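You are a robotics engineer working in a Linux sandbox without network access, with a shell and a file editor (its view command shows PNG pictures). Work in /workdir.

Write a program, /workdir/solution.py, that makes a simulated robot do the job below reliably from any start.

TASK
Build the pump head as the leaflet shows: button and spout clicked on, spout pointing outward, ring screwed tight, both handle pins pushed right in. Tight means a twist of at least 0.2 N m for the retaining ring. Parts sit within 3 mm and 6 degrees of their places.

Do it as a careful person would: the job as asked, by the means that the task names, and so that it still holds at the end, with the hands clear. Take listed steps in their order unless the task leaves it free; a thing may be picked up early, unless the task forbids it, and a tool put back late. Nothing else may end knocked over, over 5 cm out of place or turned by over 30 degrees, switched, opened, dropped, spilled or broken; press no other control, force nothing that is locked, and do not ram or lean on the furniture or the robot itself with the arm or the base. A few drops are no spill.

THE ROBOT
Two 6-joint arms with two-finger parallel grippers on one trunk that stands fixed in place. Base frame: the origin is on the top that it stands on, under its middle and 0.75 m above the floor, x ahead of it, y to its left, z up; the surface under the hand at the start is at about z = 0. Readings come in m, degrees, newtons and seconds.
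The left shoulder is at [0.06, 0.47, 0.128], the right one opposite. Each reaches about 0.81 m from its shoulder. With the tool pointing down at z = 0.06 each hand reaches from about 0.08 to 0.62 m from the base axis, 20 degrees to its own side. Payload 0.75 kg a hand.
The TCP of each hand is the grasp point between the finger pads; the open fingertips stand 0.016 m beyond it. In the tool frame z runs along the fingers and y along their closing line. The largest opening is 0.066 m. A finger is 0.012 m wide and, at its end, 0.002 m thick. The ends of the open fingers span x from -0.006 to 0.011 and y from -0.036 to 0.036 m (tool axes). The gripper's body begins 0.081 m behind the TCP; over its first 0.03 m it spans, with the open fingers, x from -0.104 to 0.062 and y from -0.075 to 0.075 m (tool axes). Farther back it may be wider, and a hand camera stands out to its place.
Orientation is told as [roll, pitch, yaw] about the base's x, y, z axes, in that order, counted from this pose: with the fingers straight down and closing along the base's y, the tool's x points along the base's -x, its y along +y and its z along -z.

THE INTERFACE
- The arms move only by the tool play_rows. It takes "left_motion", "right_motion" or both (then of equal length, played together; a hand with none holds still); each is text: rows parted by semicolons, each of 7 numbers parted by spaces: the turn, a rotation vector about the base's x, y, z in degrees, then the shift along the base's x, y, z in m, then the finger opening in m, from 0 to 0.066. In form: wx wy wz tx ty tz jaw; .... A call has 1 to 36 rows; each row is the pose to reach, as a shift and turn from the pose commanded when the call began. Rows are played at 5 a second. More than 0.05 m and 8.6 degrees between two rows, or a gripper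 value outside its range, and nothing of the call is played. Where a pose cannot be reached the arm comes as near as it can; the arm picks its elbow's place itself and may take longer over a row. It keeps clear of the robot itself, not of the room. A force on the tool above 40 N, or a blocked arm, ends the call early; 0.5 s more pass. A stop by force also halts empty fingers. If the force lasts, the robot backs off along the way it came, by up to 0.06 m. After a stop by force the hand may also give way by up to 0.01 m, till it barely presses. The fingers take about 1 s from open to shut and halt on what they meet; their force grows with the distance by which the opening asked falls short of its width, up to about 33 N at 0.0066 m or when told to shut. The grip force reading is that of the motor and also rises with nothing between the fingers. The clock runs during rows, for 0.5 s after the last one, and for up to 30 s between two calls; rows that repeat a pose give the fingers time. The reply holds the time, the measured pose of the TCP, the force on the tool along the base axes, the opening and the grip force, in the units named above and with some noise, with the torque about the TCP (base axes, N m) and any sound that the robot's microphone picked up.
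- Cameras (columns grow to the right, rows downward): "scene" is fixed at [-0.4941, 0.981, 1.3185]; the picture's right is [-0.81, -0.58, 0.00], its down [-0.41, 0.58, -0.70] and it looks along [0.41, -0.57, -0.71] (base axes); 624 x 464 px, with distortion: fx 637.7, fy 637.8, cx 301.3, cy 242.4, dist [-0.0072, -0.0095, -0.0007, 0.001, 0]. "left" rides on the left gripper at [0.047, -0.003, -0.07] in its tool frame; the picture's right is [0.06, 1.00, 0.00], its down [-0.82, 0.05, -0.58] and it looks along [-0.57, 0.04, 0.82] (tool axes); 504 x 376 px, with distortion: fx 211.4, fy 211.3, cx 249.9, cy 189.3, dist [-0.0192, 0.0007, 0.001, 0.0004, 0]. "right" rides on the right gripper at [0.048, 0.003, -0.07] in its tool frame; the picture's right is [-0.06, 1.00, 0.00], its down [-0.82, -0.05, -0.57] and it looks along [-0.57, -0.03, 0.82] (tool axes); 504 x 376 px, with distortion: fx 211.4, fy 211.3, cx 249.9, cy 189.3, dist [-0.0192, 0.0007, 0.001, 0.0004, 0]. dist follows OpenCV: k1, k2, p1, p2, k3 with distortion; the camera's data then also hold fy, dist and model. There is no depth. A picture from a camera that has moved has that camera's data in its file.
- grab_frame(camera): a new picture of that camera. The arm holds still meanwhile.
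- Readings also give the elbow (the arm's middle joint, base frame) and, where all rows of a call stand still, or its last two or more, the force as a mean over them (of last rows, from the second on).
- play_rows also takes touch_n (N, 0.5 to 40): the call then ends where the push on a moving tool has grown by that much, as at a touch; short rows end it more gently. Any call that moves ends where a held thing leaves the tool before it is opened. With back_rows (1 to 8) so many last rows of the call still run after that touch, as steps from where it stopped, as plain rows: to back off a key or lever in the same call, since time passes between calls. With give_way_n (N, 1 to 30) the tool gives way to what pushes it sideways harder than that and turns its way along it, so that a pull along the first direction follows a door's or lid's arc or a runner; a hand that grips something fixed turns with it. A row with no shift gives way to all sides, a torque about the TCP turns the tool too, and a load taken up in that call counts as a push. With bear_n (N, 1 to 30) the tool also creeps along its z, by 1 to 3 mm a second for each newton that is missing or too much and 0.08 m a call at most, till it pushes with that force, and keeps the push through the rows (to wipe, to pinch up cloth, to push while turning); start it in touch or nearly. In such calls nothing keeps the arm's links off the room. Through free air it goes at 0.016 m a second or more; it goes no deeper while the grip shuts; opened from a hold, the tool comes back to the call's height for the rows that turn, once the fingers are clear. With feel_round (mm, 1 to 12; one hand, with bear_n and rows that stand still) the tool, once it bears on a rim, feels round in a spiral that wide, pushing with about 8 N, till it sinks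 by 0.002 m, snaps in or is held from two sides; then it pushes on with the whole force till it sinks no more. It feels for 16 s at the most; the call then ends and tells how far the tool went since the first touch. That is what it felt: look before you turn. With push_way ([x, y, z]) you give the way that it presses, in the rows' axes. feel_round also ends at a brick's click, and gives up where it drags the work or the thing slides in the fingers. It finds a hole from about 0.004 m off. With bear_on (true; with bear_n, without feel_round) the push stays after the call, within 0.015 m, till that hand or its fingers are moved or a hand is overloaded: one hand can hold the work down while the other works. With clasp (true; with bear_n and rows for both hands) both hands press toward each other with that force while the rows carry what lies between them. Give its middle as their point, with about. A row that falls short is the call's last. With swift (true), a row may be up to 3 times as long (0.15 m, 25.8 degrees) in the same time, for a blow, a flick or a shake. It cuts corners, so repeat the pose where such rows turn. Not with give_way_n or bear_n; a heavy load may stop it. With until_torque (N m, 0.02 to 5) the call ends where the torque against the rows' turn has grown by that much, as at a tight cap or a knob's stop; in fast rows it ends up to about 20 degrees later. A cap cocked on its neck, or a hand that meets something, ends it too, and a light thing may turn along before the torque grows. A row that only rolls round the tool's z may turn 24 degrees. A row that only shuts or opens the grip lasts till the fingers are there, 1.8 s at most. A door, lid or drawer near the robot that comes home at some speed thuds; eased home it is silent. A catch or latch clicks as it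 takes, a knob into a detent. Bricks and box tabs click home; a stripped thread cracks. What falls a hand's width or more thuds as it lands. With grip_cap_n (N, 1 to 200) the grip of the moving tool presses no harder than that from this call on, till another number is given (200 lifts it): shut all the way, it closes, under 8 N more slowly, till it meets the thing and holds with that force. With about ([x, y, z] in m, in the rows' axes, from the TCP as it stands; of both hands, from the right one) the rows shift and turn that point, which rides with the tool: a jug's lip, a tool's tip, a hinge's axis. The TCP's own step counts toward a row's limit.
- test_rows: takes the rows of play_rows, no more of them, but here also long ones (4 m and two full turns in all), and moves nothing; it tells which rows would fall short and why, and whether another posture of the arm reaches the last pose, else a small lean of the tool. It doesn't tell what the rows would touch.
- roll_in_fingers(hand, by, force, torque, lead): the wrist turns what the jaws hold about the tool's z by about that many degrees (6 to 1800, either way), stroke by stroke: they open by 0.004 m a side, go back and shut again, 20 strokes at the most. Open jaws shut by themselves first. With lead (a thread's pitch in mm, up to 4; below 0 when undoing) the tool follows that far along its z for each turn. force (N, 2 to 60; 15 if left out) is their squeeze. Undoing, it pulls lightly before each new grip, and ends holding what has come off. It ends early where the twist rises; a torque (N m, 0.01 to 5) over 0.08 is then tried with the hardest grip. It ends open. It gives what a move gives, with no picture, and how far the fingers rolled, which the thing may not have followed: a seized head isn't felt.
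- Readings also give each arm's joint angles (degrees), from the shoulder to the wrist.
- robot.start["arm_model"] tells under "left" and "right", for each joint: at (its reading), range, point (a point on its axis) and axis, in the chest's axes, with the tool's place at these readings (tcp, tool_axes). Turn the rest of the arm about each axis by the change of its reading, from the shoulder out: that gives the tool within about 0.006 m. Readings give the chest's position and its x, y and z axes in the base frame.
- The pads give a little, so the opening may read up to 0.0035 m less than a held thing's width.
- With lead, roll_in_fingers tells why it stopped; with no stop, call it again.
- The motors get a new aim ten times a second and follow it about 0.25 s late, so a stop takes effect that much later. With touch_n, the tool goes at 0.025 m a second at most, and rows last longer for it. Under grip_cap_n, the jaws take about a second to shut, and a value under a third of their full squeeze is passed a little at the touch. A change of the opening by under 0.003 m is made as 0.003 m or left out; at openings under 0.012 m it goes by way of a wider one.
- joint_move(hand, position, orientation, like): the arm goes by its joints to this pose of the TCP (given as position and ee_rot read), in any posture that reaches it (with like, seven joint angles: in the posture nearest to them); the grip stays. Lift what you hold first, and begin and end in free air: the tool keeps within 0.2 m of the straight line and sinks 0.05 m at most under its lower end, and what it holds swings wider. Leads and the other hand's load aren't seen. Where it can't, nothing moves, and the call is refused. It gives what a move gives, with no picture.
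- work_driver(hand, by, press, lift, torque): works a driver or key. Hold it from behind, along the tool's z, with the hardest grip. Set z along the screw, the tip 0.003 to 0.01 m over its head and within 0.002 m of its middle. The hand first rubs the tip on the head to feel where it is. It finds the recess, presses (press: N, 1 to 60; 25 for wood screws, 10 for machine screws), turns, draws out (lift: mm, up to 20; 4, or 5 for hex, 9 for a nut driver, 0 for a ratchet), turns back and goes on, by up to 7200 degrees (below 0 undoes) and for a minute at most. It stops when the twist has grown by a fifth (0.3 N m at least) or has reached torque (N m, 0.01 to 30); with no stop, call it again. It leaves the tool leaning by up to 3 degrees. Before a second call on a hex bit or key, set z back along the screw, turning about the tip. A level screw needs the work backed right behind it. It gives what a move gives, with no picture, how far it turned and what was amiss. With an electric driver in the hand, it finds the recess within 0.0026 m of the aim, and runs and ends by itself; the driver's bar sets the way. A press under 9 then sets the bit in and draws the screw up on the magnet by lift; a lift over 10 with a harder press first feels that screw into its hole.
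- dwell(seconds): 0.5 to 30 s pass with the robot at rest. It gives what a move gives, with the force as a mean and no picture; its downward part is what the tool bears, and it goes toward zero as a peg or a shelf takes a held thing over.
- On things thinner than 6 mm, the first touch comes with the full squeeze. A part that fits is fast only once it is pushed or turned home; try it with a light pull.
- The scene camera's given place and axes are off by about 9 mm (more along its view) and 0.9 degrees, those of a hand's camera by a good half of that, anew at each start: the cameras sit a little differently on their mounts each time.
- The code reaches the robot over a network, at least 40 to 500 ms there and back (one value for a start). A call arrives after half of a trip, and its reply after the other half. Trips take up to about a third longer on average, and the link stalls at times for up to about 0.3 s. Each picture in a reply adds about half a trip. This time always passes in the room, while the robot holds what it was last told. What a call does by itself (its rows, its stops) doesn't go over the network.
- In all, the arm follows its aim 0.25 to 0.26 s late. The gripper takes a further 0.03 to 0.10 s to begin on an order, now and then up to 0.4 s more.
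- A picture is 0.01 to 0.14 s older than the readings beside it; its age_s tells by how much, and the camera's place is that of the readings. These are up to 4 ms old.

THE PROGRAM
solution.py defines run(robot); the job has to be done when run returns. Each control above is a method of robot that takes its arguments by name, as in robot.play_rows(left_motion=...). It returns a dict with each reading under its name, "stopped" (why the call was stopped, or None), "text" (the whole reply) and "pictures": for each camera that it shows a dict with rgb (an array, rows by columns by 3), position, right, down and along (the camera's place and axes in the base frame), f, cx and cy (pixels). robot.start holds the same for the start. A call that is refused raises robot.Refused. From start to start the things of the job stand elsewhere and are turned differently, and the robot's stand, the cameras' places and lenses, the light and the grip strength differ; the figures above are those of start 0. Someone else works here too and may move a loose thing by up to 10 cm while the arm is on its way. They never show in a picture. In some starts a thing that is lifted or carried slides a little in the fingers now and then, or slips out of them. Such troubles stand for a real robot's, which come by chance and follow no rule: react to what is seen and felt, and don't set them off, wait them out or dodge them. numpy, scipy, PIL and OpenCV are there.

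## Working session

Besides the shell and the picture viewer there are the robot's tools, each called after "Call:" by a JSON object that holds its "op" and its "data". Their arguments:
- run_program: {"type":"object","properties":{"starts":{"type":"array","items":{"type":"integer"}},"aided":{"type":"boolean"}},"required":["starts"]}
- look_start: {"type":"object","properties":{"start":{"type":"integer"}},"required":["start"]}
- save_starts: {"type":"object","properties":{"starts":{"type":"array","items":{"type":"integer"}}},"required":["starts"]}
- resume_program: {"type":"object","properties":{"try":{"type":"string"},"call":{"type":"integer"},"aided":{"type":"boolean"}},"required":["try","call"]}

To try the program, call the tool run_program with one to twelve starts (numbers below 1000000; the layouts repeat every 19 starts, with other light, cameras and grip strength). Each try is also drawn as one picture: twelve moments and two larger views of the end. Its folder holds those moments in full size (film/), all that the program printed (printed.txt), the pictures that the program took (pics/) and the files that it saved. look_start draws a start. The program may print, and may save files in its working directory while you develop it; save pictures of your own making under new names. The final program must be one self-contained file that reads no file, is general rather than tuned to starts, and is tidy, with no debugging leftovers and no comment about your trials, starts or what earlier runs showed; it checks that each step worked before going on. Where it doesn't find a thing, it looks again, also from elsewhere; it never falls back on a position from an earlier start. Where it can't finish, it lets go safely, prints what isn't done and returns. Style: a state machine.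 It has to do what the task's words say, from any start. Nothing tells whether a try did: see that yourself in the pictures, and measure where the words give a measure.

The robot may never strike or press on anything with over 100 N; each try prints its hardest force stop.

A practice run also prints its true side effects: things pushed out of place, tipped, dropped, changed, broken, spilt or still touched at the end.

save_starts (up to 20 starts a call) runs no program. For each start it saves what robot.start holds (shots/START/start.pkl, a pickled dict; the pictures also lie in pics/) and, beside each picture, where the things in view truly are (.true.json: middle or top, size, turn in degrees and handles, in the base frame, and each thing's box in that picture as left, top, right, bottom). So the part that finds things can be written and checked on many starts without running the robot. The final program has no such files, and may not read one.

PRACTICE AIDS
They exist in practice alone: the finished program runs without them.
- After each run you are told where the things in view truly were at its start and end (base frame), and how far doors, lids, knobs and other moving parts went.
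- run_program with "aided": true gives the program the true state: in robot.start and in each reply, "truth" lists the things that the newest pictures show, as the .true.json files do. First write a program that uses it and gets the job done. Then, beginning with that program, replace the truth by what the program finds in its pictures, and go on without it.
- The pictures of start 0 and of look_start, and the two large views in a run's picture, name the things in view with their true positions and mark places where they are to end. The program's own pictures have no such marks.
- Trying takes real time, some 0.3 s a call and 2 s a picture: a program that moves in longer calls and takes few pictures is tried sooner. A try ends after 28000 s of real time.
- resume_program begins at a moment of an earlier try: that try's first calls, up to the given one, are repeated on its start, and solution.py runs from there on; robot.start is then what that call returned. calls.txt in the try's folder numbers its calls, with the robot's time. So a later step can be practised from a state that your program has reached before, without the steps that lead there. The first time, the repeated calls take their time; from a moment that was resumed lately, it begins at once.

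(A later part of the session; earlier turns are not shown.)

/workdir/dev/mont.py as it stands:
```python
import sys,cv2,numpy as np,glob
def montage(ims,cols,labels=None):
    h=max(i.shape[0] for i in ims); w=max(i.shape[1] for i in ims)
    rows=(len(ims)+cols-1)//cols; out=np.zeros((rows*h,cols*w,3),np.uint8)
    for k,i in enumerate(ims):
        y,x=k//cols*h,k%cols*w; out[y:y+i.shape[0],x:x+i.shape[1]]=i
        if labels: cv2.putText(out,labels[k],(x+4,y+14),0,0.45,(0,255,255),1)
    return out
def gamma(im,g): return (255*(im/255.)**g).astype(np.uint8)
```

```bash
cd /workdir/dev; cat > fp.py <<'E'
"final-run pictures: fp.py RUN n1 n2 ... (picture numbers) or RUN a-b"
import sys,glob,os,cv2,numpy as np
from mont import *
run=sys.argv[1]; fs=sorted(glob.glob(f'/workdir/runs/{run}/pics/*.png'),key=lambda f:int(os.path.basename(f).split('_')[0]))
num=lambda f:int(os.path.basename(f).split('_')[0])
sel=[]
for a in sys.argv[2:]:
    if '-' in a:
        lo,hi=map(int,a.split('-')); sel+=[f for f in fs if lo<=num(f)<=hi]
    else: sel+=[f for f in fs if num(f)==int(a)]
ims=[gamma(cv2.imread(f),0.6) for f in sel]
cols=4 if len(ims)>6 else 3 if len(ims)>4 else 2
m=montage(ims,cols,[os.path.basename(f) for f in sel]); cv2.imwrite('/workdir/v/fp.png',m); print(len(ims),m.shape)
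E
ls ../runs/041_start74/pics | grep png | sort -n | awk -F_ '$1>340 && $1<480' | tr '\n' ' '; python3 fp.py 041_start74 350-412
```

```text
359_left.png 383_left.png 399_left.png 402_left.png 407_left.png 409_left.png 419_left.png 421_left.png 426_left.png 431_left.png 435_left.png 437_left.png 439_left.png 446_left.png 450_left.png 453_right.png 454_left.png 456_right.png 457_left.png 463_right.png 473_left.png 475_left.png 476_right.png 477_left.png 479_right.png 6 (752, 1512, 3)
```

View /workdir/v/fp.png

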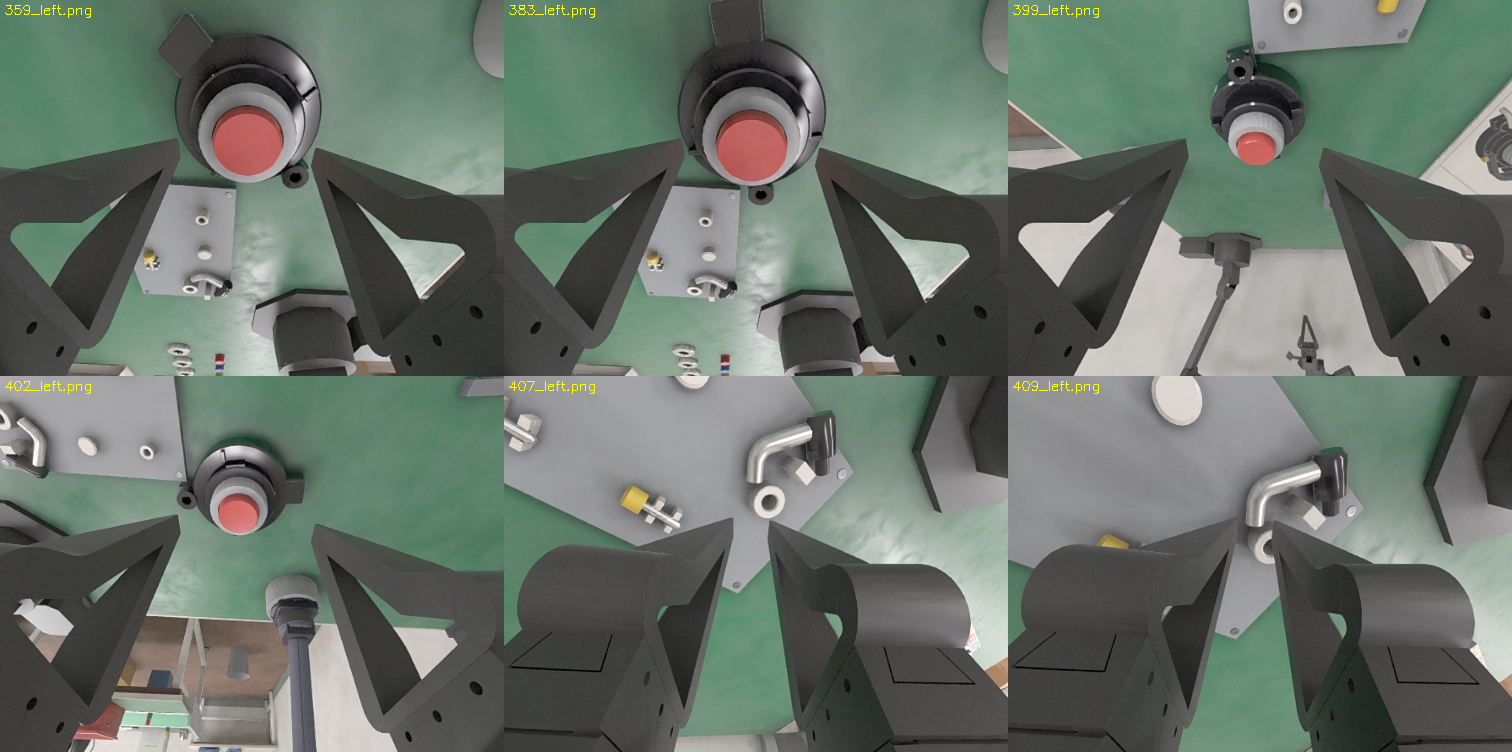

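```bash
cd /workdir/dev; python3 fp.py 041_start74 419-457
```

```text
13 (1504, 2016, 3)
```

View /workdir/v/fp.png

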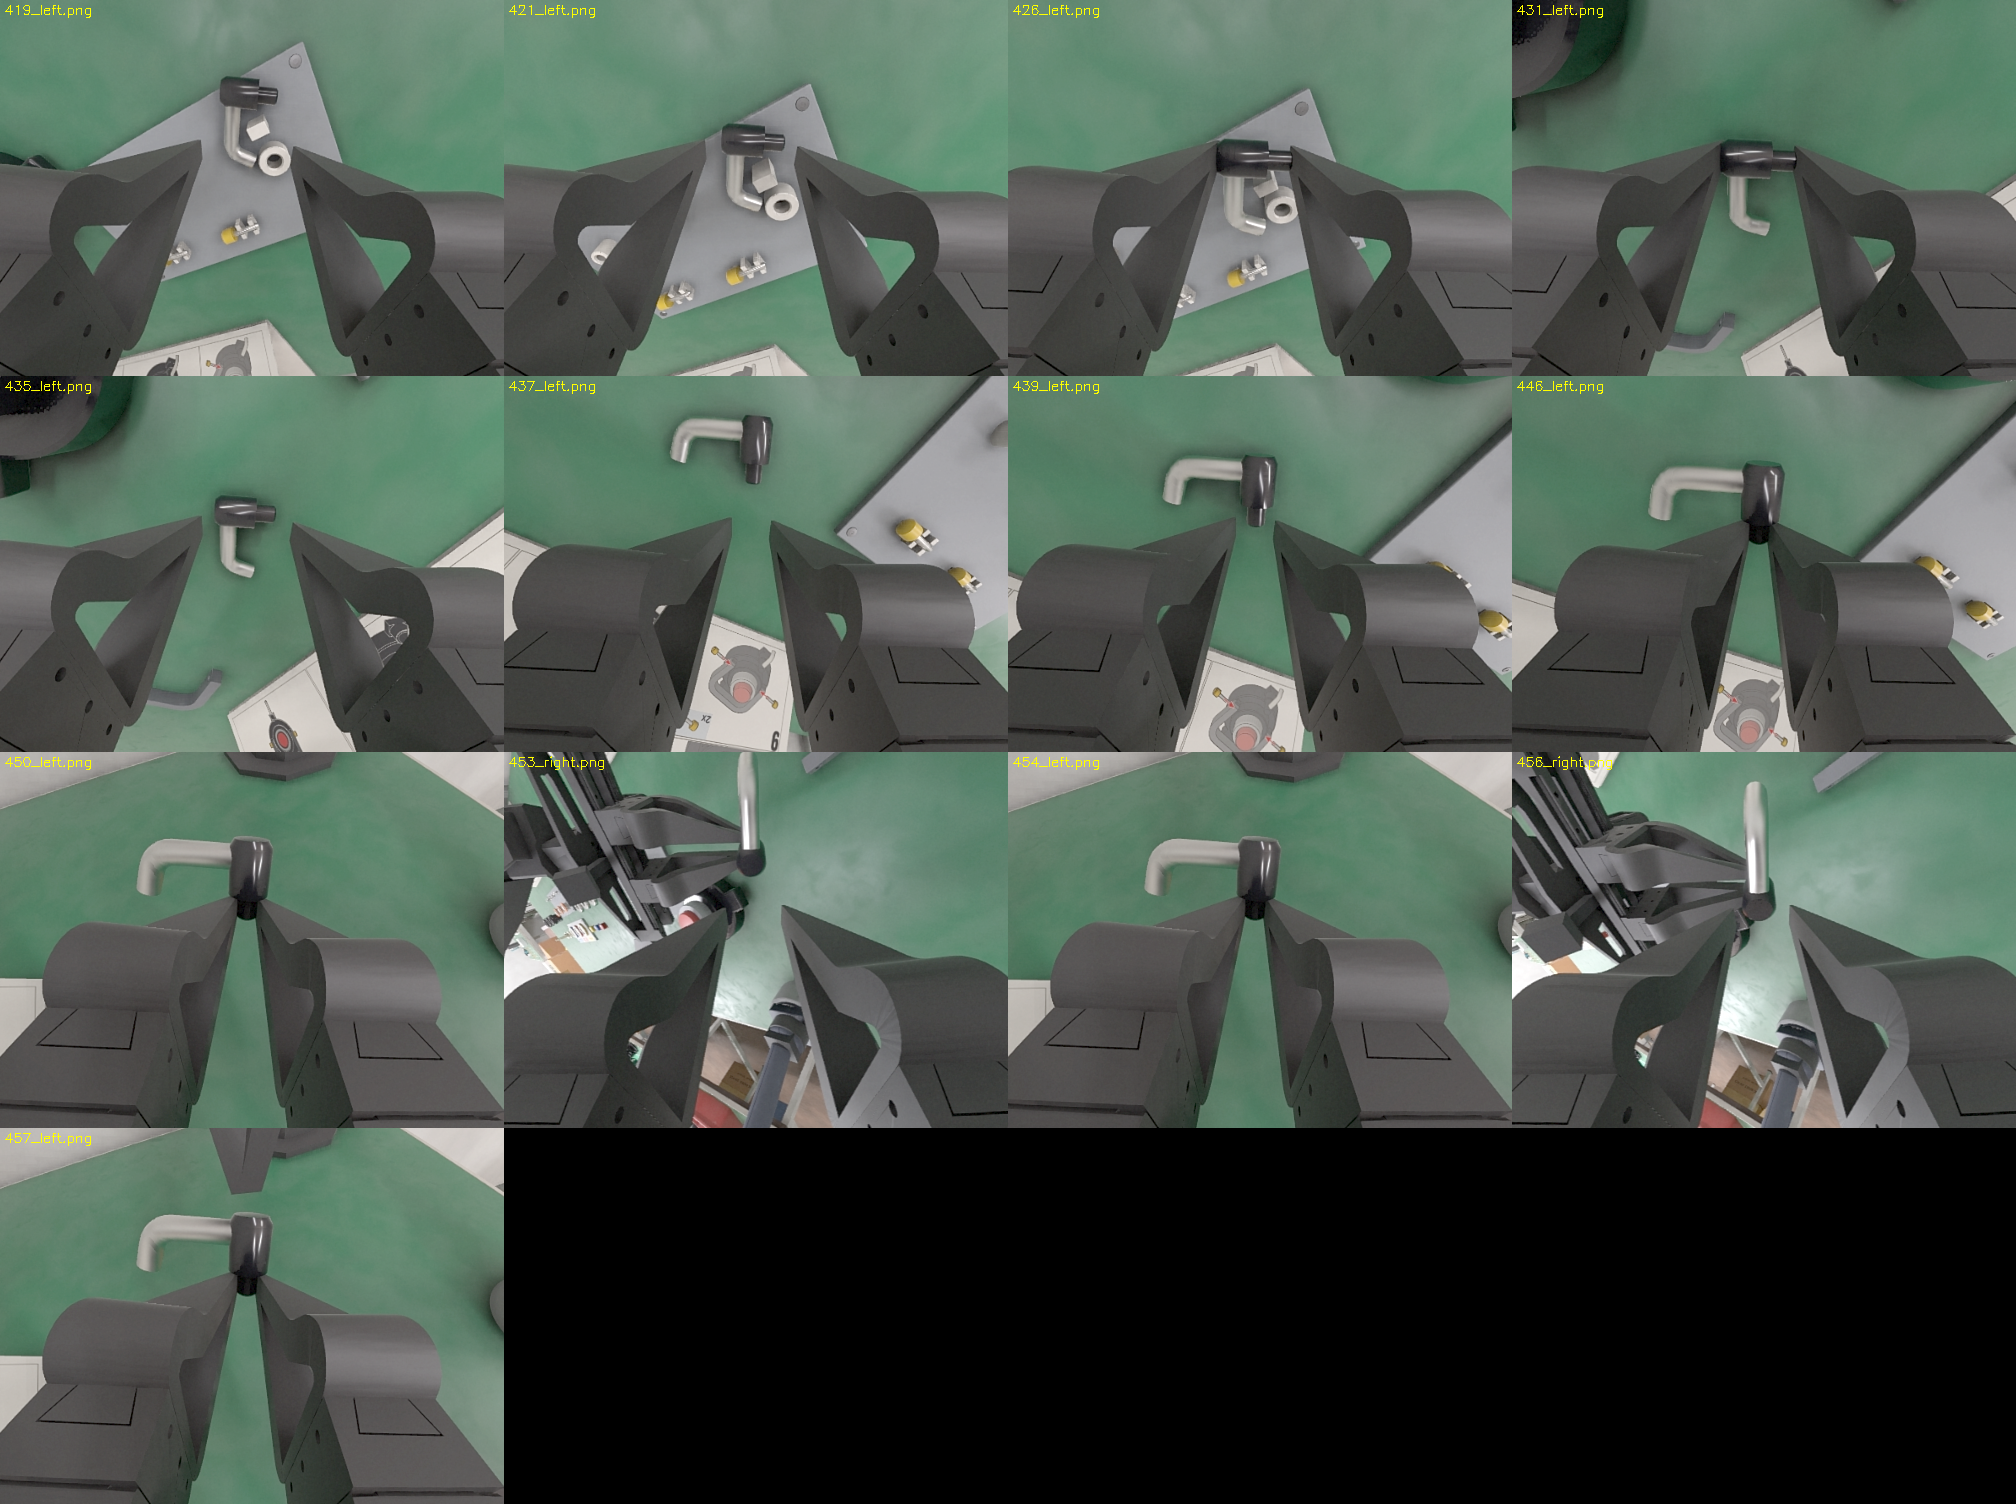

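```bash
cd /workdir/dev; python3 fp.py 041_start74 463-500
```

```text
15 (1504, 2016, 3)
```

View /workdir/v/fp.png

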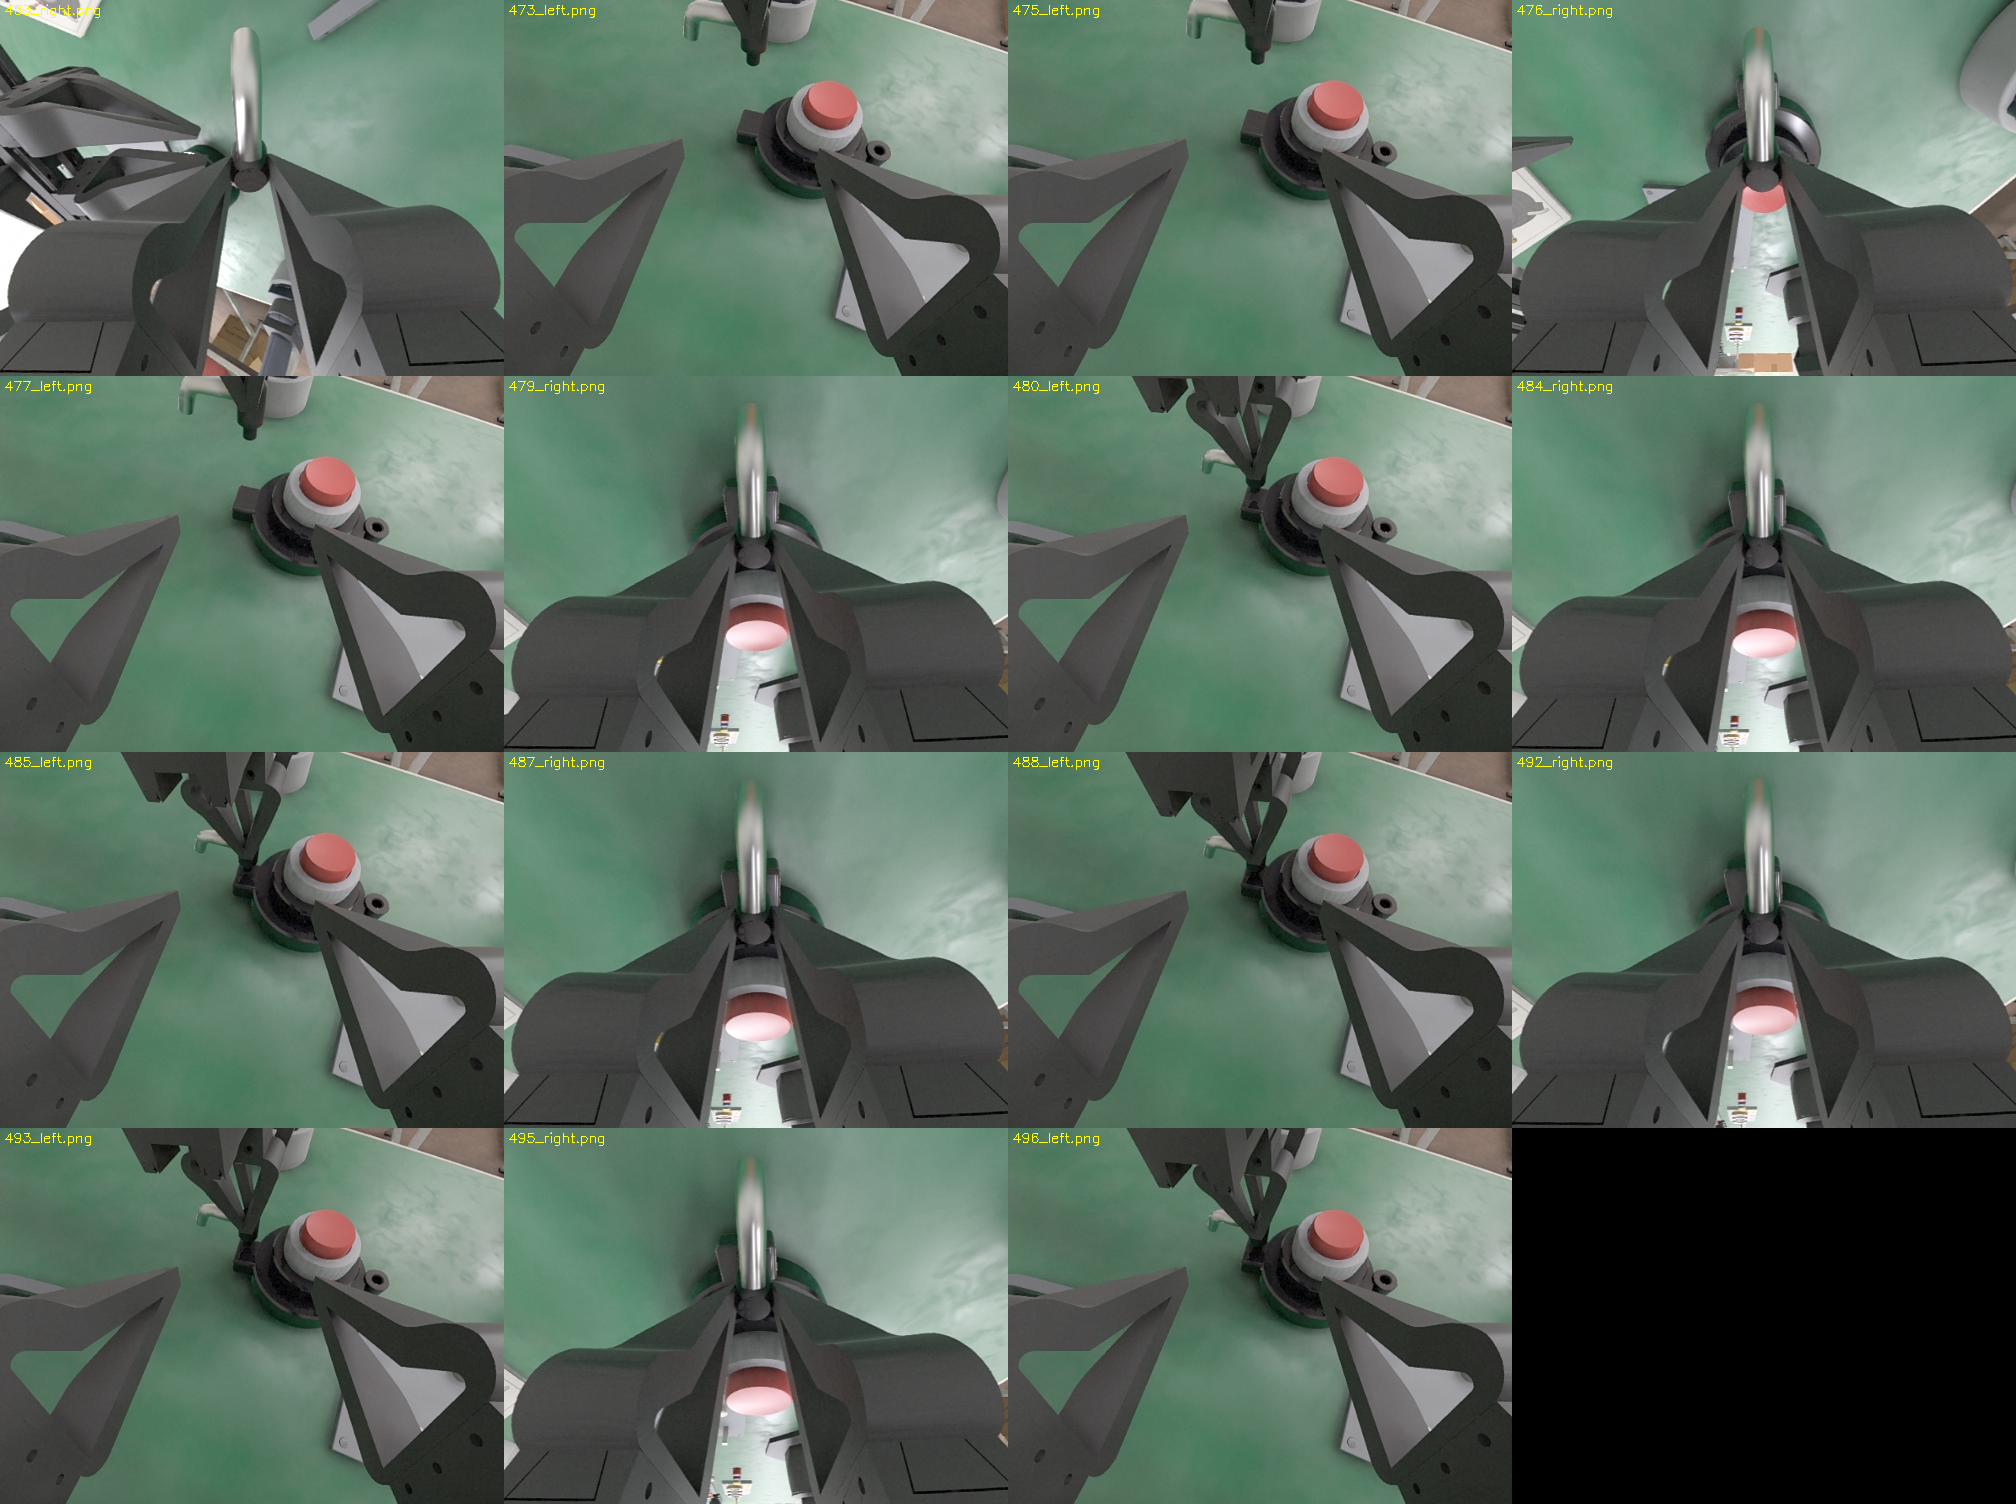

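```bash
cd /workdir; cat src/40_views.py src/50_fit.py
```

```text
# ------------------------------------------------------------------------------------------- pictures

MAT = 0.65                                                   # the mat is greener than this
CELL = 2 * MM
PLAN = np.stack(np.meshgrid(np.arange(-0.14, 0.72, CELL), np.arange(-0.7, 0.7, CELL), indexing='ij'), -1)


def ramp(x, low, high):
    return np.clip((x - low) / (high - low), 0, 1)


def camera_pose(picture):
    u, _, v = np.linalg.svd(np.array([picture['right'], picture['down'], picture['along']]).T)
    return pose(u @ v, picture['position'])


class View:
    """One picture of a hand camera, freed of its distortion, with its edges and what covers it."""

    def __init__(self, picture):
        self.size = np.array(picture['rgb'].shape[1::-1])
        self.focal = np.array([picture['f'], picture.get('fy', picture['f'])])
        self.middle = np.array([picture['cx'], picture['cy']])
        self.lens = np.vstack([np.c_[np.diag(self.focal), self.middle], EZ])
        maps = cv2.initUndistortRectifyMap(self.lens, np.array(picture.get('dist', np.zeros(5)), float), None,
                                           self.lens, self.size.tolist(), cv2.CV_32FC1)
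        self.rgb = cv2.remap(picture['rgb'], *maps, cv2.INTER_CUBIC, borderMode=cv2.BORDER_REPLICATE)
        self.cover(np.zeros((0, 3, 3)))

    def cover(self, triangles):
        """Notes the camera-frame triangles of the hand, and masks them in the picture."""
        self.covers, self.free = triangles, self.beside(triangles)
        View.edge_field.cache_clear()

    def beside(self, triangles):
        """1 where the picture is clear of some camera-frame triangles and of its own border, else 0."""
        mask = np.ones(self.rgb.shape[:2], np.uint8)
        for corners in self.project(triangles[triangles[..., 2].min(1) > 0.004]).clip(-4000, 4000).round():
            cv2.fillConvexPoly(mask, corners.astype(np.int32), 0)
        return cv2.erode(mask, np.ones((7, 7), np.uint8), borderValue=0, borderType=cv2.BORDER_CONSTANT)

    def project(self, points):
        return points[..., :2] / np.maximum(points[..., 2:], 1e-4) * self.focal + self.middle

    def inside(self, uv):
        return ((uv > 3) & (uv < self.size - 4)).all(-1)

    def steepness(self):
        """For each pixel, the steepness of its ray: 1 straight down, 0 for a level or rising ray."""
        x, y = (np.float32((np.arange(n) - c) / f) for n, c, f in zip(self.size, self.middle, self.focal))
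        a, b, c = np.float32(-self.camera.value[2, :3])
        return np.maximum(a * x + b * y[:, None] + c, 0) / np.sqrt(x ** 2 + y[:, None] ** 2 + 1)

    def tones(self):
        """The smoothed picture on a square-root scale, which evens out light and shade."""
        return np.sqrt(cv2.GaussianBlur(self.rgb.astype(np.float32), (0, 0), 0.7) + 4)

    @functools.lru_cache(5)
    def slopes(self):
        """The colour gradients along the columns and the rows, and their usual size on plain ground."""
        tones = self.tones()
        gx, gy = (cv2.Sobel(tones, -1, dx, 1 - dx, scale=0.125) for dx in (1, 0))
        return gx, gy, float(np.median(np.linalg.norm(gx[::4, ::4], axis=2)))

    @functools.lru_cache(8)
    def edge_field(self, blur):
        """Edge direction (as a doubled angle) times edge strength, spread over blur pixels."""
        gx, gy, noise = self.slopes()
        xx, yy, xy = (np.einsum('ijk,ijk->ij', a, b) for a, b in ((gx, gx), (gy, gy), (gx, gy)))
        field = np.dstack([xx - yy, 2 * xy]) / (xx + yy + (0.12 + 3 * noise) ** 2)[..., None]
        return cv2.GaussianBlur(field, (0, 0), blur) * (1 + 0.5 * blur) * self.free[..., None]

    @functools.lru_cache(20)
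    def paints(self):
        """How well each pixel suits each paint, from 0 to 255. Bare steel is told by its many edges."""
        hue = hues(self.tones())
        mat = (hue[..., 1] > MAT) & (self.free > 0)
        level = np.percentile(hue[..., 0][mat] if mat.any() else hue[..., 0], 30)
        light, green, warm = cv2.split(hue * np.float32([1, 8, 8] / level))
        hot = ramp(warm, 1.6, 2.6)
        plain = ramp(green, 1, 0.5) * (1 - hot)
        busy = cv2.GaussianBlur(np.linalg.norm(self.edge_field(0.5), axis=2), (0, 0), 2)
        suits = dict(black=plain * ramp(light, 1, 0.7), gloss=plain * ramp(light, 1.2, 0.8),
                     slate=plain * ramp(abs(light - 0.95), 0.55, 0.3),
                     grey=plain * ramp(light, 0.7, 0.95), white=plain * ramp(light, 0.85, 1.15),
                     steel=ramp(busy, 0.1, 0.5) * ramp(green, 1.5, 0.9) * (1 - hot), red=hot * ramp(green, -1.3, -1.9),
                     orange=hot * ramp(abs(green + 0.95), 1.1, 0.6), yellow=hot * ramp(green, -0.3, 0.2),
                     green=1 - plain - hot)
        return (np.dstack([suits[paint] for paint in PAINTS]) * 255).astype(np.uint8)

    def solid(self, points):
        """For camera-frame points, from -1 where the picture shows the mat to 1 where it does not."""
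        return 1 - sample(self.paints()[..., PAINTS.index('green')], self.project(points)) / 127.5

    def plan(self, image, height):
        """An image of this view, laid on the level plane at a height."""
        cell = np.array([[0, CELL, PLAN[0, 0, 0]], [CELL, 0, PLAN[0, 0, 1]], [0, 0, height], [0, 0, 1]])
        return cv2.warpPerspective(image, self.lens @ inverse(self.camera.value)[:3] @ cell, PLAN.shape[1::-1],
                                   flags=cv2.INTER_LINEAR | cv2.WARP_INVERSE_MAP)

    def edge_peaks(self, uv, normal, reach):
        """Offsets and strengths of the edges that cross the normals within reach pixels of uv."""
        gx, gy, noise = self.slopes()
        steps = np.arange(-reach - 1, reach + 1.01, 0.5)
        at = uv[:, None] + steps[:, None] * normal[:, None]
        gx, gy, nx, ny = sample(gx, at), sample(gy, at), normal[:, 0, None, None], normal[:, 1, None, None]
        across = cv2.GaussianBlur(np.linalg.norm(gx * nx + gy * ny, axis=2), (3, 1), 0)
        along = np.linalg.norm(gx * ny - gy * nx, axis=2)
        a, b, c = across[:, :-2], across[:, 1:-1], across[:, 2:]
        offset = steps[1:-1] + 0.25 * (a - c) / np.minimum(a - 2 * b + c, -1e-6)
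        strength = np.maximum(b - 0.7 * along[:, 1:-1] - 1.5 * noise, 0) * ((b >= a) & (b > c))
        return np.where(strength > 0, offset, 0), strength / (strength + 0.15 + 2 * noise)

    def normals(self, points, directions):
        """Where camera-frame edge points lie in the picture, and the edges' normals there."""
        uv = self.project(points)
        d = unit(self.project(points + 1e-4 * directions) - uv)
        return uv, np.stack([d[..., 1], -d[..., 0]], -1)

    def shows(self, points, triangles):
        """Which camera-frame points are in the picture and behind neither the hands nor the triangles."""
        seen = (points[:, 2] > 0.015) & self.inside(self.project(points))
        seen[seen] = ~hidden(points[seen], np.vstack([self.covers] + triangles))
        return seen

    def outline(self, shape, M, others=(), spacing=2.5):
        """The visible edge points of a shape at camera-frame pose M: edge, place on it, whether on a contour."""
        corners = apply(M, shape.corners)
        front = np.sum(shape.normals * (inverse(M)[:3, 3] - shape.corners[shape.faces[:, 0]]), 1)[shape.sides] > 0
        contour = front[:, 0] != front[:, 1]
        edge = np.flatnonzero((contour | front[:, 0] & shape.sharp) & (corners[shape.edges, 2].max(1) > 0.02))
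        a, b = corners[shape.edges[edge, 0]], corners[shape.edges[edge, 1]]
        length = np.minimum(np.linalg.norm(self.project(a) - self.project(b), axis=1), 500) / spacing
        ends = np.r_[0, np.cumsum(length)]
        at = np.arange(0.5, ends[-1], max(1, ends[-1] / 1800))
        k = np.searchsorted(ends, at) - 1
        t = (at - ends[k]) / length[k]
        seen = self.shows(a[k] + t[:, None] * (b - a)[k], [corners[shape.faces], *others])
        return edge[k[seen]], t[seen], contour[edge[k[seen]]]

    def support(self, points, directions, shifts, blur):
        """The edge evidence under camera-frame edge points for each camera-frame shift."""
        _, normal = self.normals(points, directions)
        field = sample(self.edge_field(blur), self.project(points + shifts[:, None]))
        nx, ny = normal.T
        return field[..., 0] * (nx * nx - ny * ny) + field[..., 1] * 2 * nx * ny


def hidden(points, triangles, slack=1.2 * MM):
    """Which points lie behind some triangles, as seen from the origin."""
    a, b, c = triangles.transpose(1, 0, 2)
    normal = np.cross(b - a, c - a)
    depth = np.sum(normal * a, 1)
    a, b, c, normal, depth = (x[depth < 0].astype(np.float32) for x in (a, b, c, normal, depth))
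    near = (points - slack * unit(points)).astype(np.float32)
    behind = near @ normal.T < depth
    for p, q in ((a, b), (b, c), (c, a)):
        behind &= near @ np.cross(p, q).T <= 0
    return behind.any(1)


def hues(tones):
    """Lightness, greenness and warmth (red against blue) of square-root tones."""
    return tones @ np.float32([[1 / 3, -0.65, 1], [1 / 3, 1, 0], [1 / 3, -0.35, -1]])


def sample(image, uv):
    return cv2.remap(image, uv.astype(np.float32), None, cv2.INTER_LINEAR)
# ---------------------------------------------------------------------------- fitting models to edges

MOST = 100                                                   # pixels; a longer outline tells no more than this


class Node:
    """A pose that an adjustment may change."""
    size = 6
    step = staticmethod(nudge)

    def __init__(self, value, free=True):
        self.value, self.free = value.copy(), free


class Numbers(Node):
    """Plain numbers that an adjustment may change."""
    step = staticmethod(np.add)

    def __init__(self, values):
        self.size = len(values)
        super().__init__(np.array(values, float))


WORLD = Node(np.eye(4), free=False)


class Sight:
    """A shape, placed on a node by an offset, as one view shows it. With no weight it only covers others."""

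    def __init__(self, view, shape, node, offset=np.eye(4), weight=1.0, camera=None, choose=None, most=np.inf):
        self.view, self.shape, self.node, self.offset, self.weight = view, shape, node, offset, weight
        self.camera, self.choose, self.most = camera or view.camera, choose, most
        self.count, self.score = 0, 0.0

    def pose(self):
        return inverse(self.camera.value) @ self.node.value @ self.offset

    def trace(self, others, spacing=2.5):
        """Takes the edge points that should be visible now; returns their directions.

        The walls of a glossy thing mirror the mat, so there only the edges of its upper faces are trusted."""
        self.edge, self.t, contour = self.view.outline(self.shape, self.pose(), others, spacing)
        self.points, directions = self.shape.on_edges(self.edge, self.t)
        self.clear = np.where(self.shape.glossy[self.edge], self.shape.topside[self.edge], contour)
        self.trust = np.where(self.clear, 1, 0.4)
        if self.choose:
            self.trust = self.trust * self.choose(self.points, contour)
        self.trust = self.trust / max(1, self.trust.sum() * spacing / self.most)
        self.count = self.trust.sum()
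        return directions

    def upper_dots(self, others, most=200):
        """The visible dots on the shape's upward faces, in the camera's frame."""
        shape, M = self.shape, self.pose()
        k = np.flatnonzero(shape.normals[shape.dot_face] @ (self.node.value @ self.offset)[2, :3] > 0.4)
        k = k[::1 + len(k) // most]
        points = apply(M, shape.dots[k])
        return points[self.view.shows(points, [shape.triangles(M), *others])]

    def paint_marks(self, others):
        """How well the picture suits the paint at each visible dot of the shape, but for those on glossy walls."""
        shape, M = self.shape, self.pose()
        faces, points = shape.dot_face[shape.few], apply(M, shape.dots[shape.few])
        seen = self.view.shows(points, [shape.triangles(M), *others])
        seen &= (shape.paint[faces] != PAINTS.index('gloss')) | (shape.normals[faces, 2] > 0.5)
        columns, rows = self.view.project(points[seen]).round().astype(int).T
        return self.view.paints()[rows, columns, shape.paint[faces[seen]]] / 255

    def search(self, others, reach):
        M, directions = self.pose(), self.trace(others)
        if self.count:
            self.uv, self.normal = self.view.normals(apply(M, self.points), directions @ M[:3, :3].T)
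            self.offsets, self.strengths = self.view.edge_peaks(self.uv, self.normal, reach)

    def equations(self, width):
        """The least-squares term of the edge points, each matched with its likeliest edge."""
        P = apply(self.pose(), self.points)
        misses = self.offsets - np.sum((self.view.project(P) - self.uv) * self.normal, 1)[:, None]
        liking = self.strengths / (1 + (misses / width) ** 2)
        best = np.arange(len(P)), liking.argmax(1)
        miss = misses[best]
        weight = self.weight * self.trust * liking[best] / (1 + (miss / width) ** 2) / (1 + width ** 2)
        self.score = float(self.trust @ (self.strengths[best] * np.exp(-0.8 * miss ** 2)) / self.count)
        n = self.normal * self.view.focal
        pull = np.c_[n, -np.sum(n * P[:, :2], 1) / P[:, 2]] / P[:, 2:] @ self.camera.value[:3, :3].T
        world = apply(self.camera.value, P)
        nodes = [node for node in (self.node, self.camera) if node.free]
        slopes = [np.c_[pull, np.cross(world - n.value[:3, 3], pull)] * (1 if n is self.node else -1) for n in nodes]
        return nodes, np.hstack(slopes) if nodes else None, miss, weight


class Tie:
    """Something known beforehand: misses(), in standard deviations, should be small."""

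    def __init__(self, nodes, misses):
        self.nodes, self.misses = [node for node in nodes if node.free], misses

    def slopes(self):
        now, columns = self.misses(), []
        for node in self.nodes:
            value = node.value
            for step in np.eye(node.size) * 1e-6:
                node.value = node.step(value, step)
                columns.append((now - self.misses()) / 1e-6)
            node.value = value
        return np.array(columns).reshape(-1, len(now)).T


def tie(node, M, sigma, on=WORLD):
    """The node stands at pose M in the frame of another; sigma is in mm and degrees, in that frame's axes."""
    return Tie([node, on], lambda: gap(inverse(on.value) @ node.value, M) / (UNITS * sigma))


def solve(terms):
    """One least-squares step; each term holds free nodes, slopes, misses and weights."""
    nodes = list(dict.fromkeys(node for term in terms for node in term[0]))
    ends = np.cumsum([0] + [node.size for node in nodes])
    place = {node: np.arange(start, start + node.size) for node, start in zip(nodes, ends)}
    normal, right = np.eye(ends[-1]) * 1e-3, np.zeros(ends[-1])
    for group, slopes, misses, weights in terms:
        if group:
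            k = np.concatenate([place[node] for node in group])
            normal[np.ix_(k, k)] += (slopes.T * weights) @ slopes
            right[k] += slopes.T @ (weights * misses)
    step = np.linalg.solve(normal, right)
    for node, k in place.items():
        node.value = node.step(node.value, step[k])


def adjust(sights, ties=(), reaches=(4, 2, 2)):
    """Moves all free nodes till the shapes' edges lie on the pictures' edges and the ties are kept."""
    for reach in reaches:
        for sight, others in covering(sights):
            sight.search(others, reach)
        slopes = [t.slopes() for t in ties]
        for width in np.maximum(reach * np.array([0.6, 0.35, 0.2, 0.2]), 0.5):
            solve([s.equations(width) for s in sights if s.weight and s.count]
                  + [(t.nodes, slope, t.misses(), 1) for t, slope in zip(ties, slopes)])


def improve(sights, ties, search, margin, judges):
    """Adjusts anew after a search; keeps the outcome only if the judging sights score better by a margin."""
    poses, score = {node: node.value for s in sights for node in (s.node, s.camera)}, mean_score(judges)
    scores = {sight: (sight.score, sight.count) for sight in sights}
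    search()
    adjust(sights, ties)
    if mean_score(judges) > score + margin:
        return True
    for node in poses:
        node.value = poses[node]
    for sight in sights:
        sight.score, sight.count = scores[sight]
    return False


def covering(sights):
    """Each sight that has weight, with the triangles of the other shapes that may cover it in its view."""
    poses = [s.pose() for s in sights]
    centres = np.array([apply(M, s.shape.centre) for s, M in zip(sights, poses)])
    sizes = np.arcsin(np.minimum([s.shape.radius for s in sights] / np.linalg.norm(centres, axis=1), 1))
    near = np.arccos(np.clip(unit(centres) @ unit(centres).T, -1, 1)) < sizes + sizes[:, None]
    for sight, row in zip(sights, near):
        if sight.weight:
            yield sight, [s.shape.triangles(M) for s, M, close in zip(sights, poses, row)
                          if close and s.view is sight.view and s is not sight]


def mean_score(sights):
    return sum(s.score * s.count for s in sights) / (sum(s.count for s in sights) + 1e-9)
```

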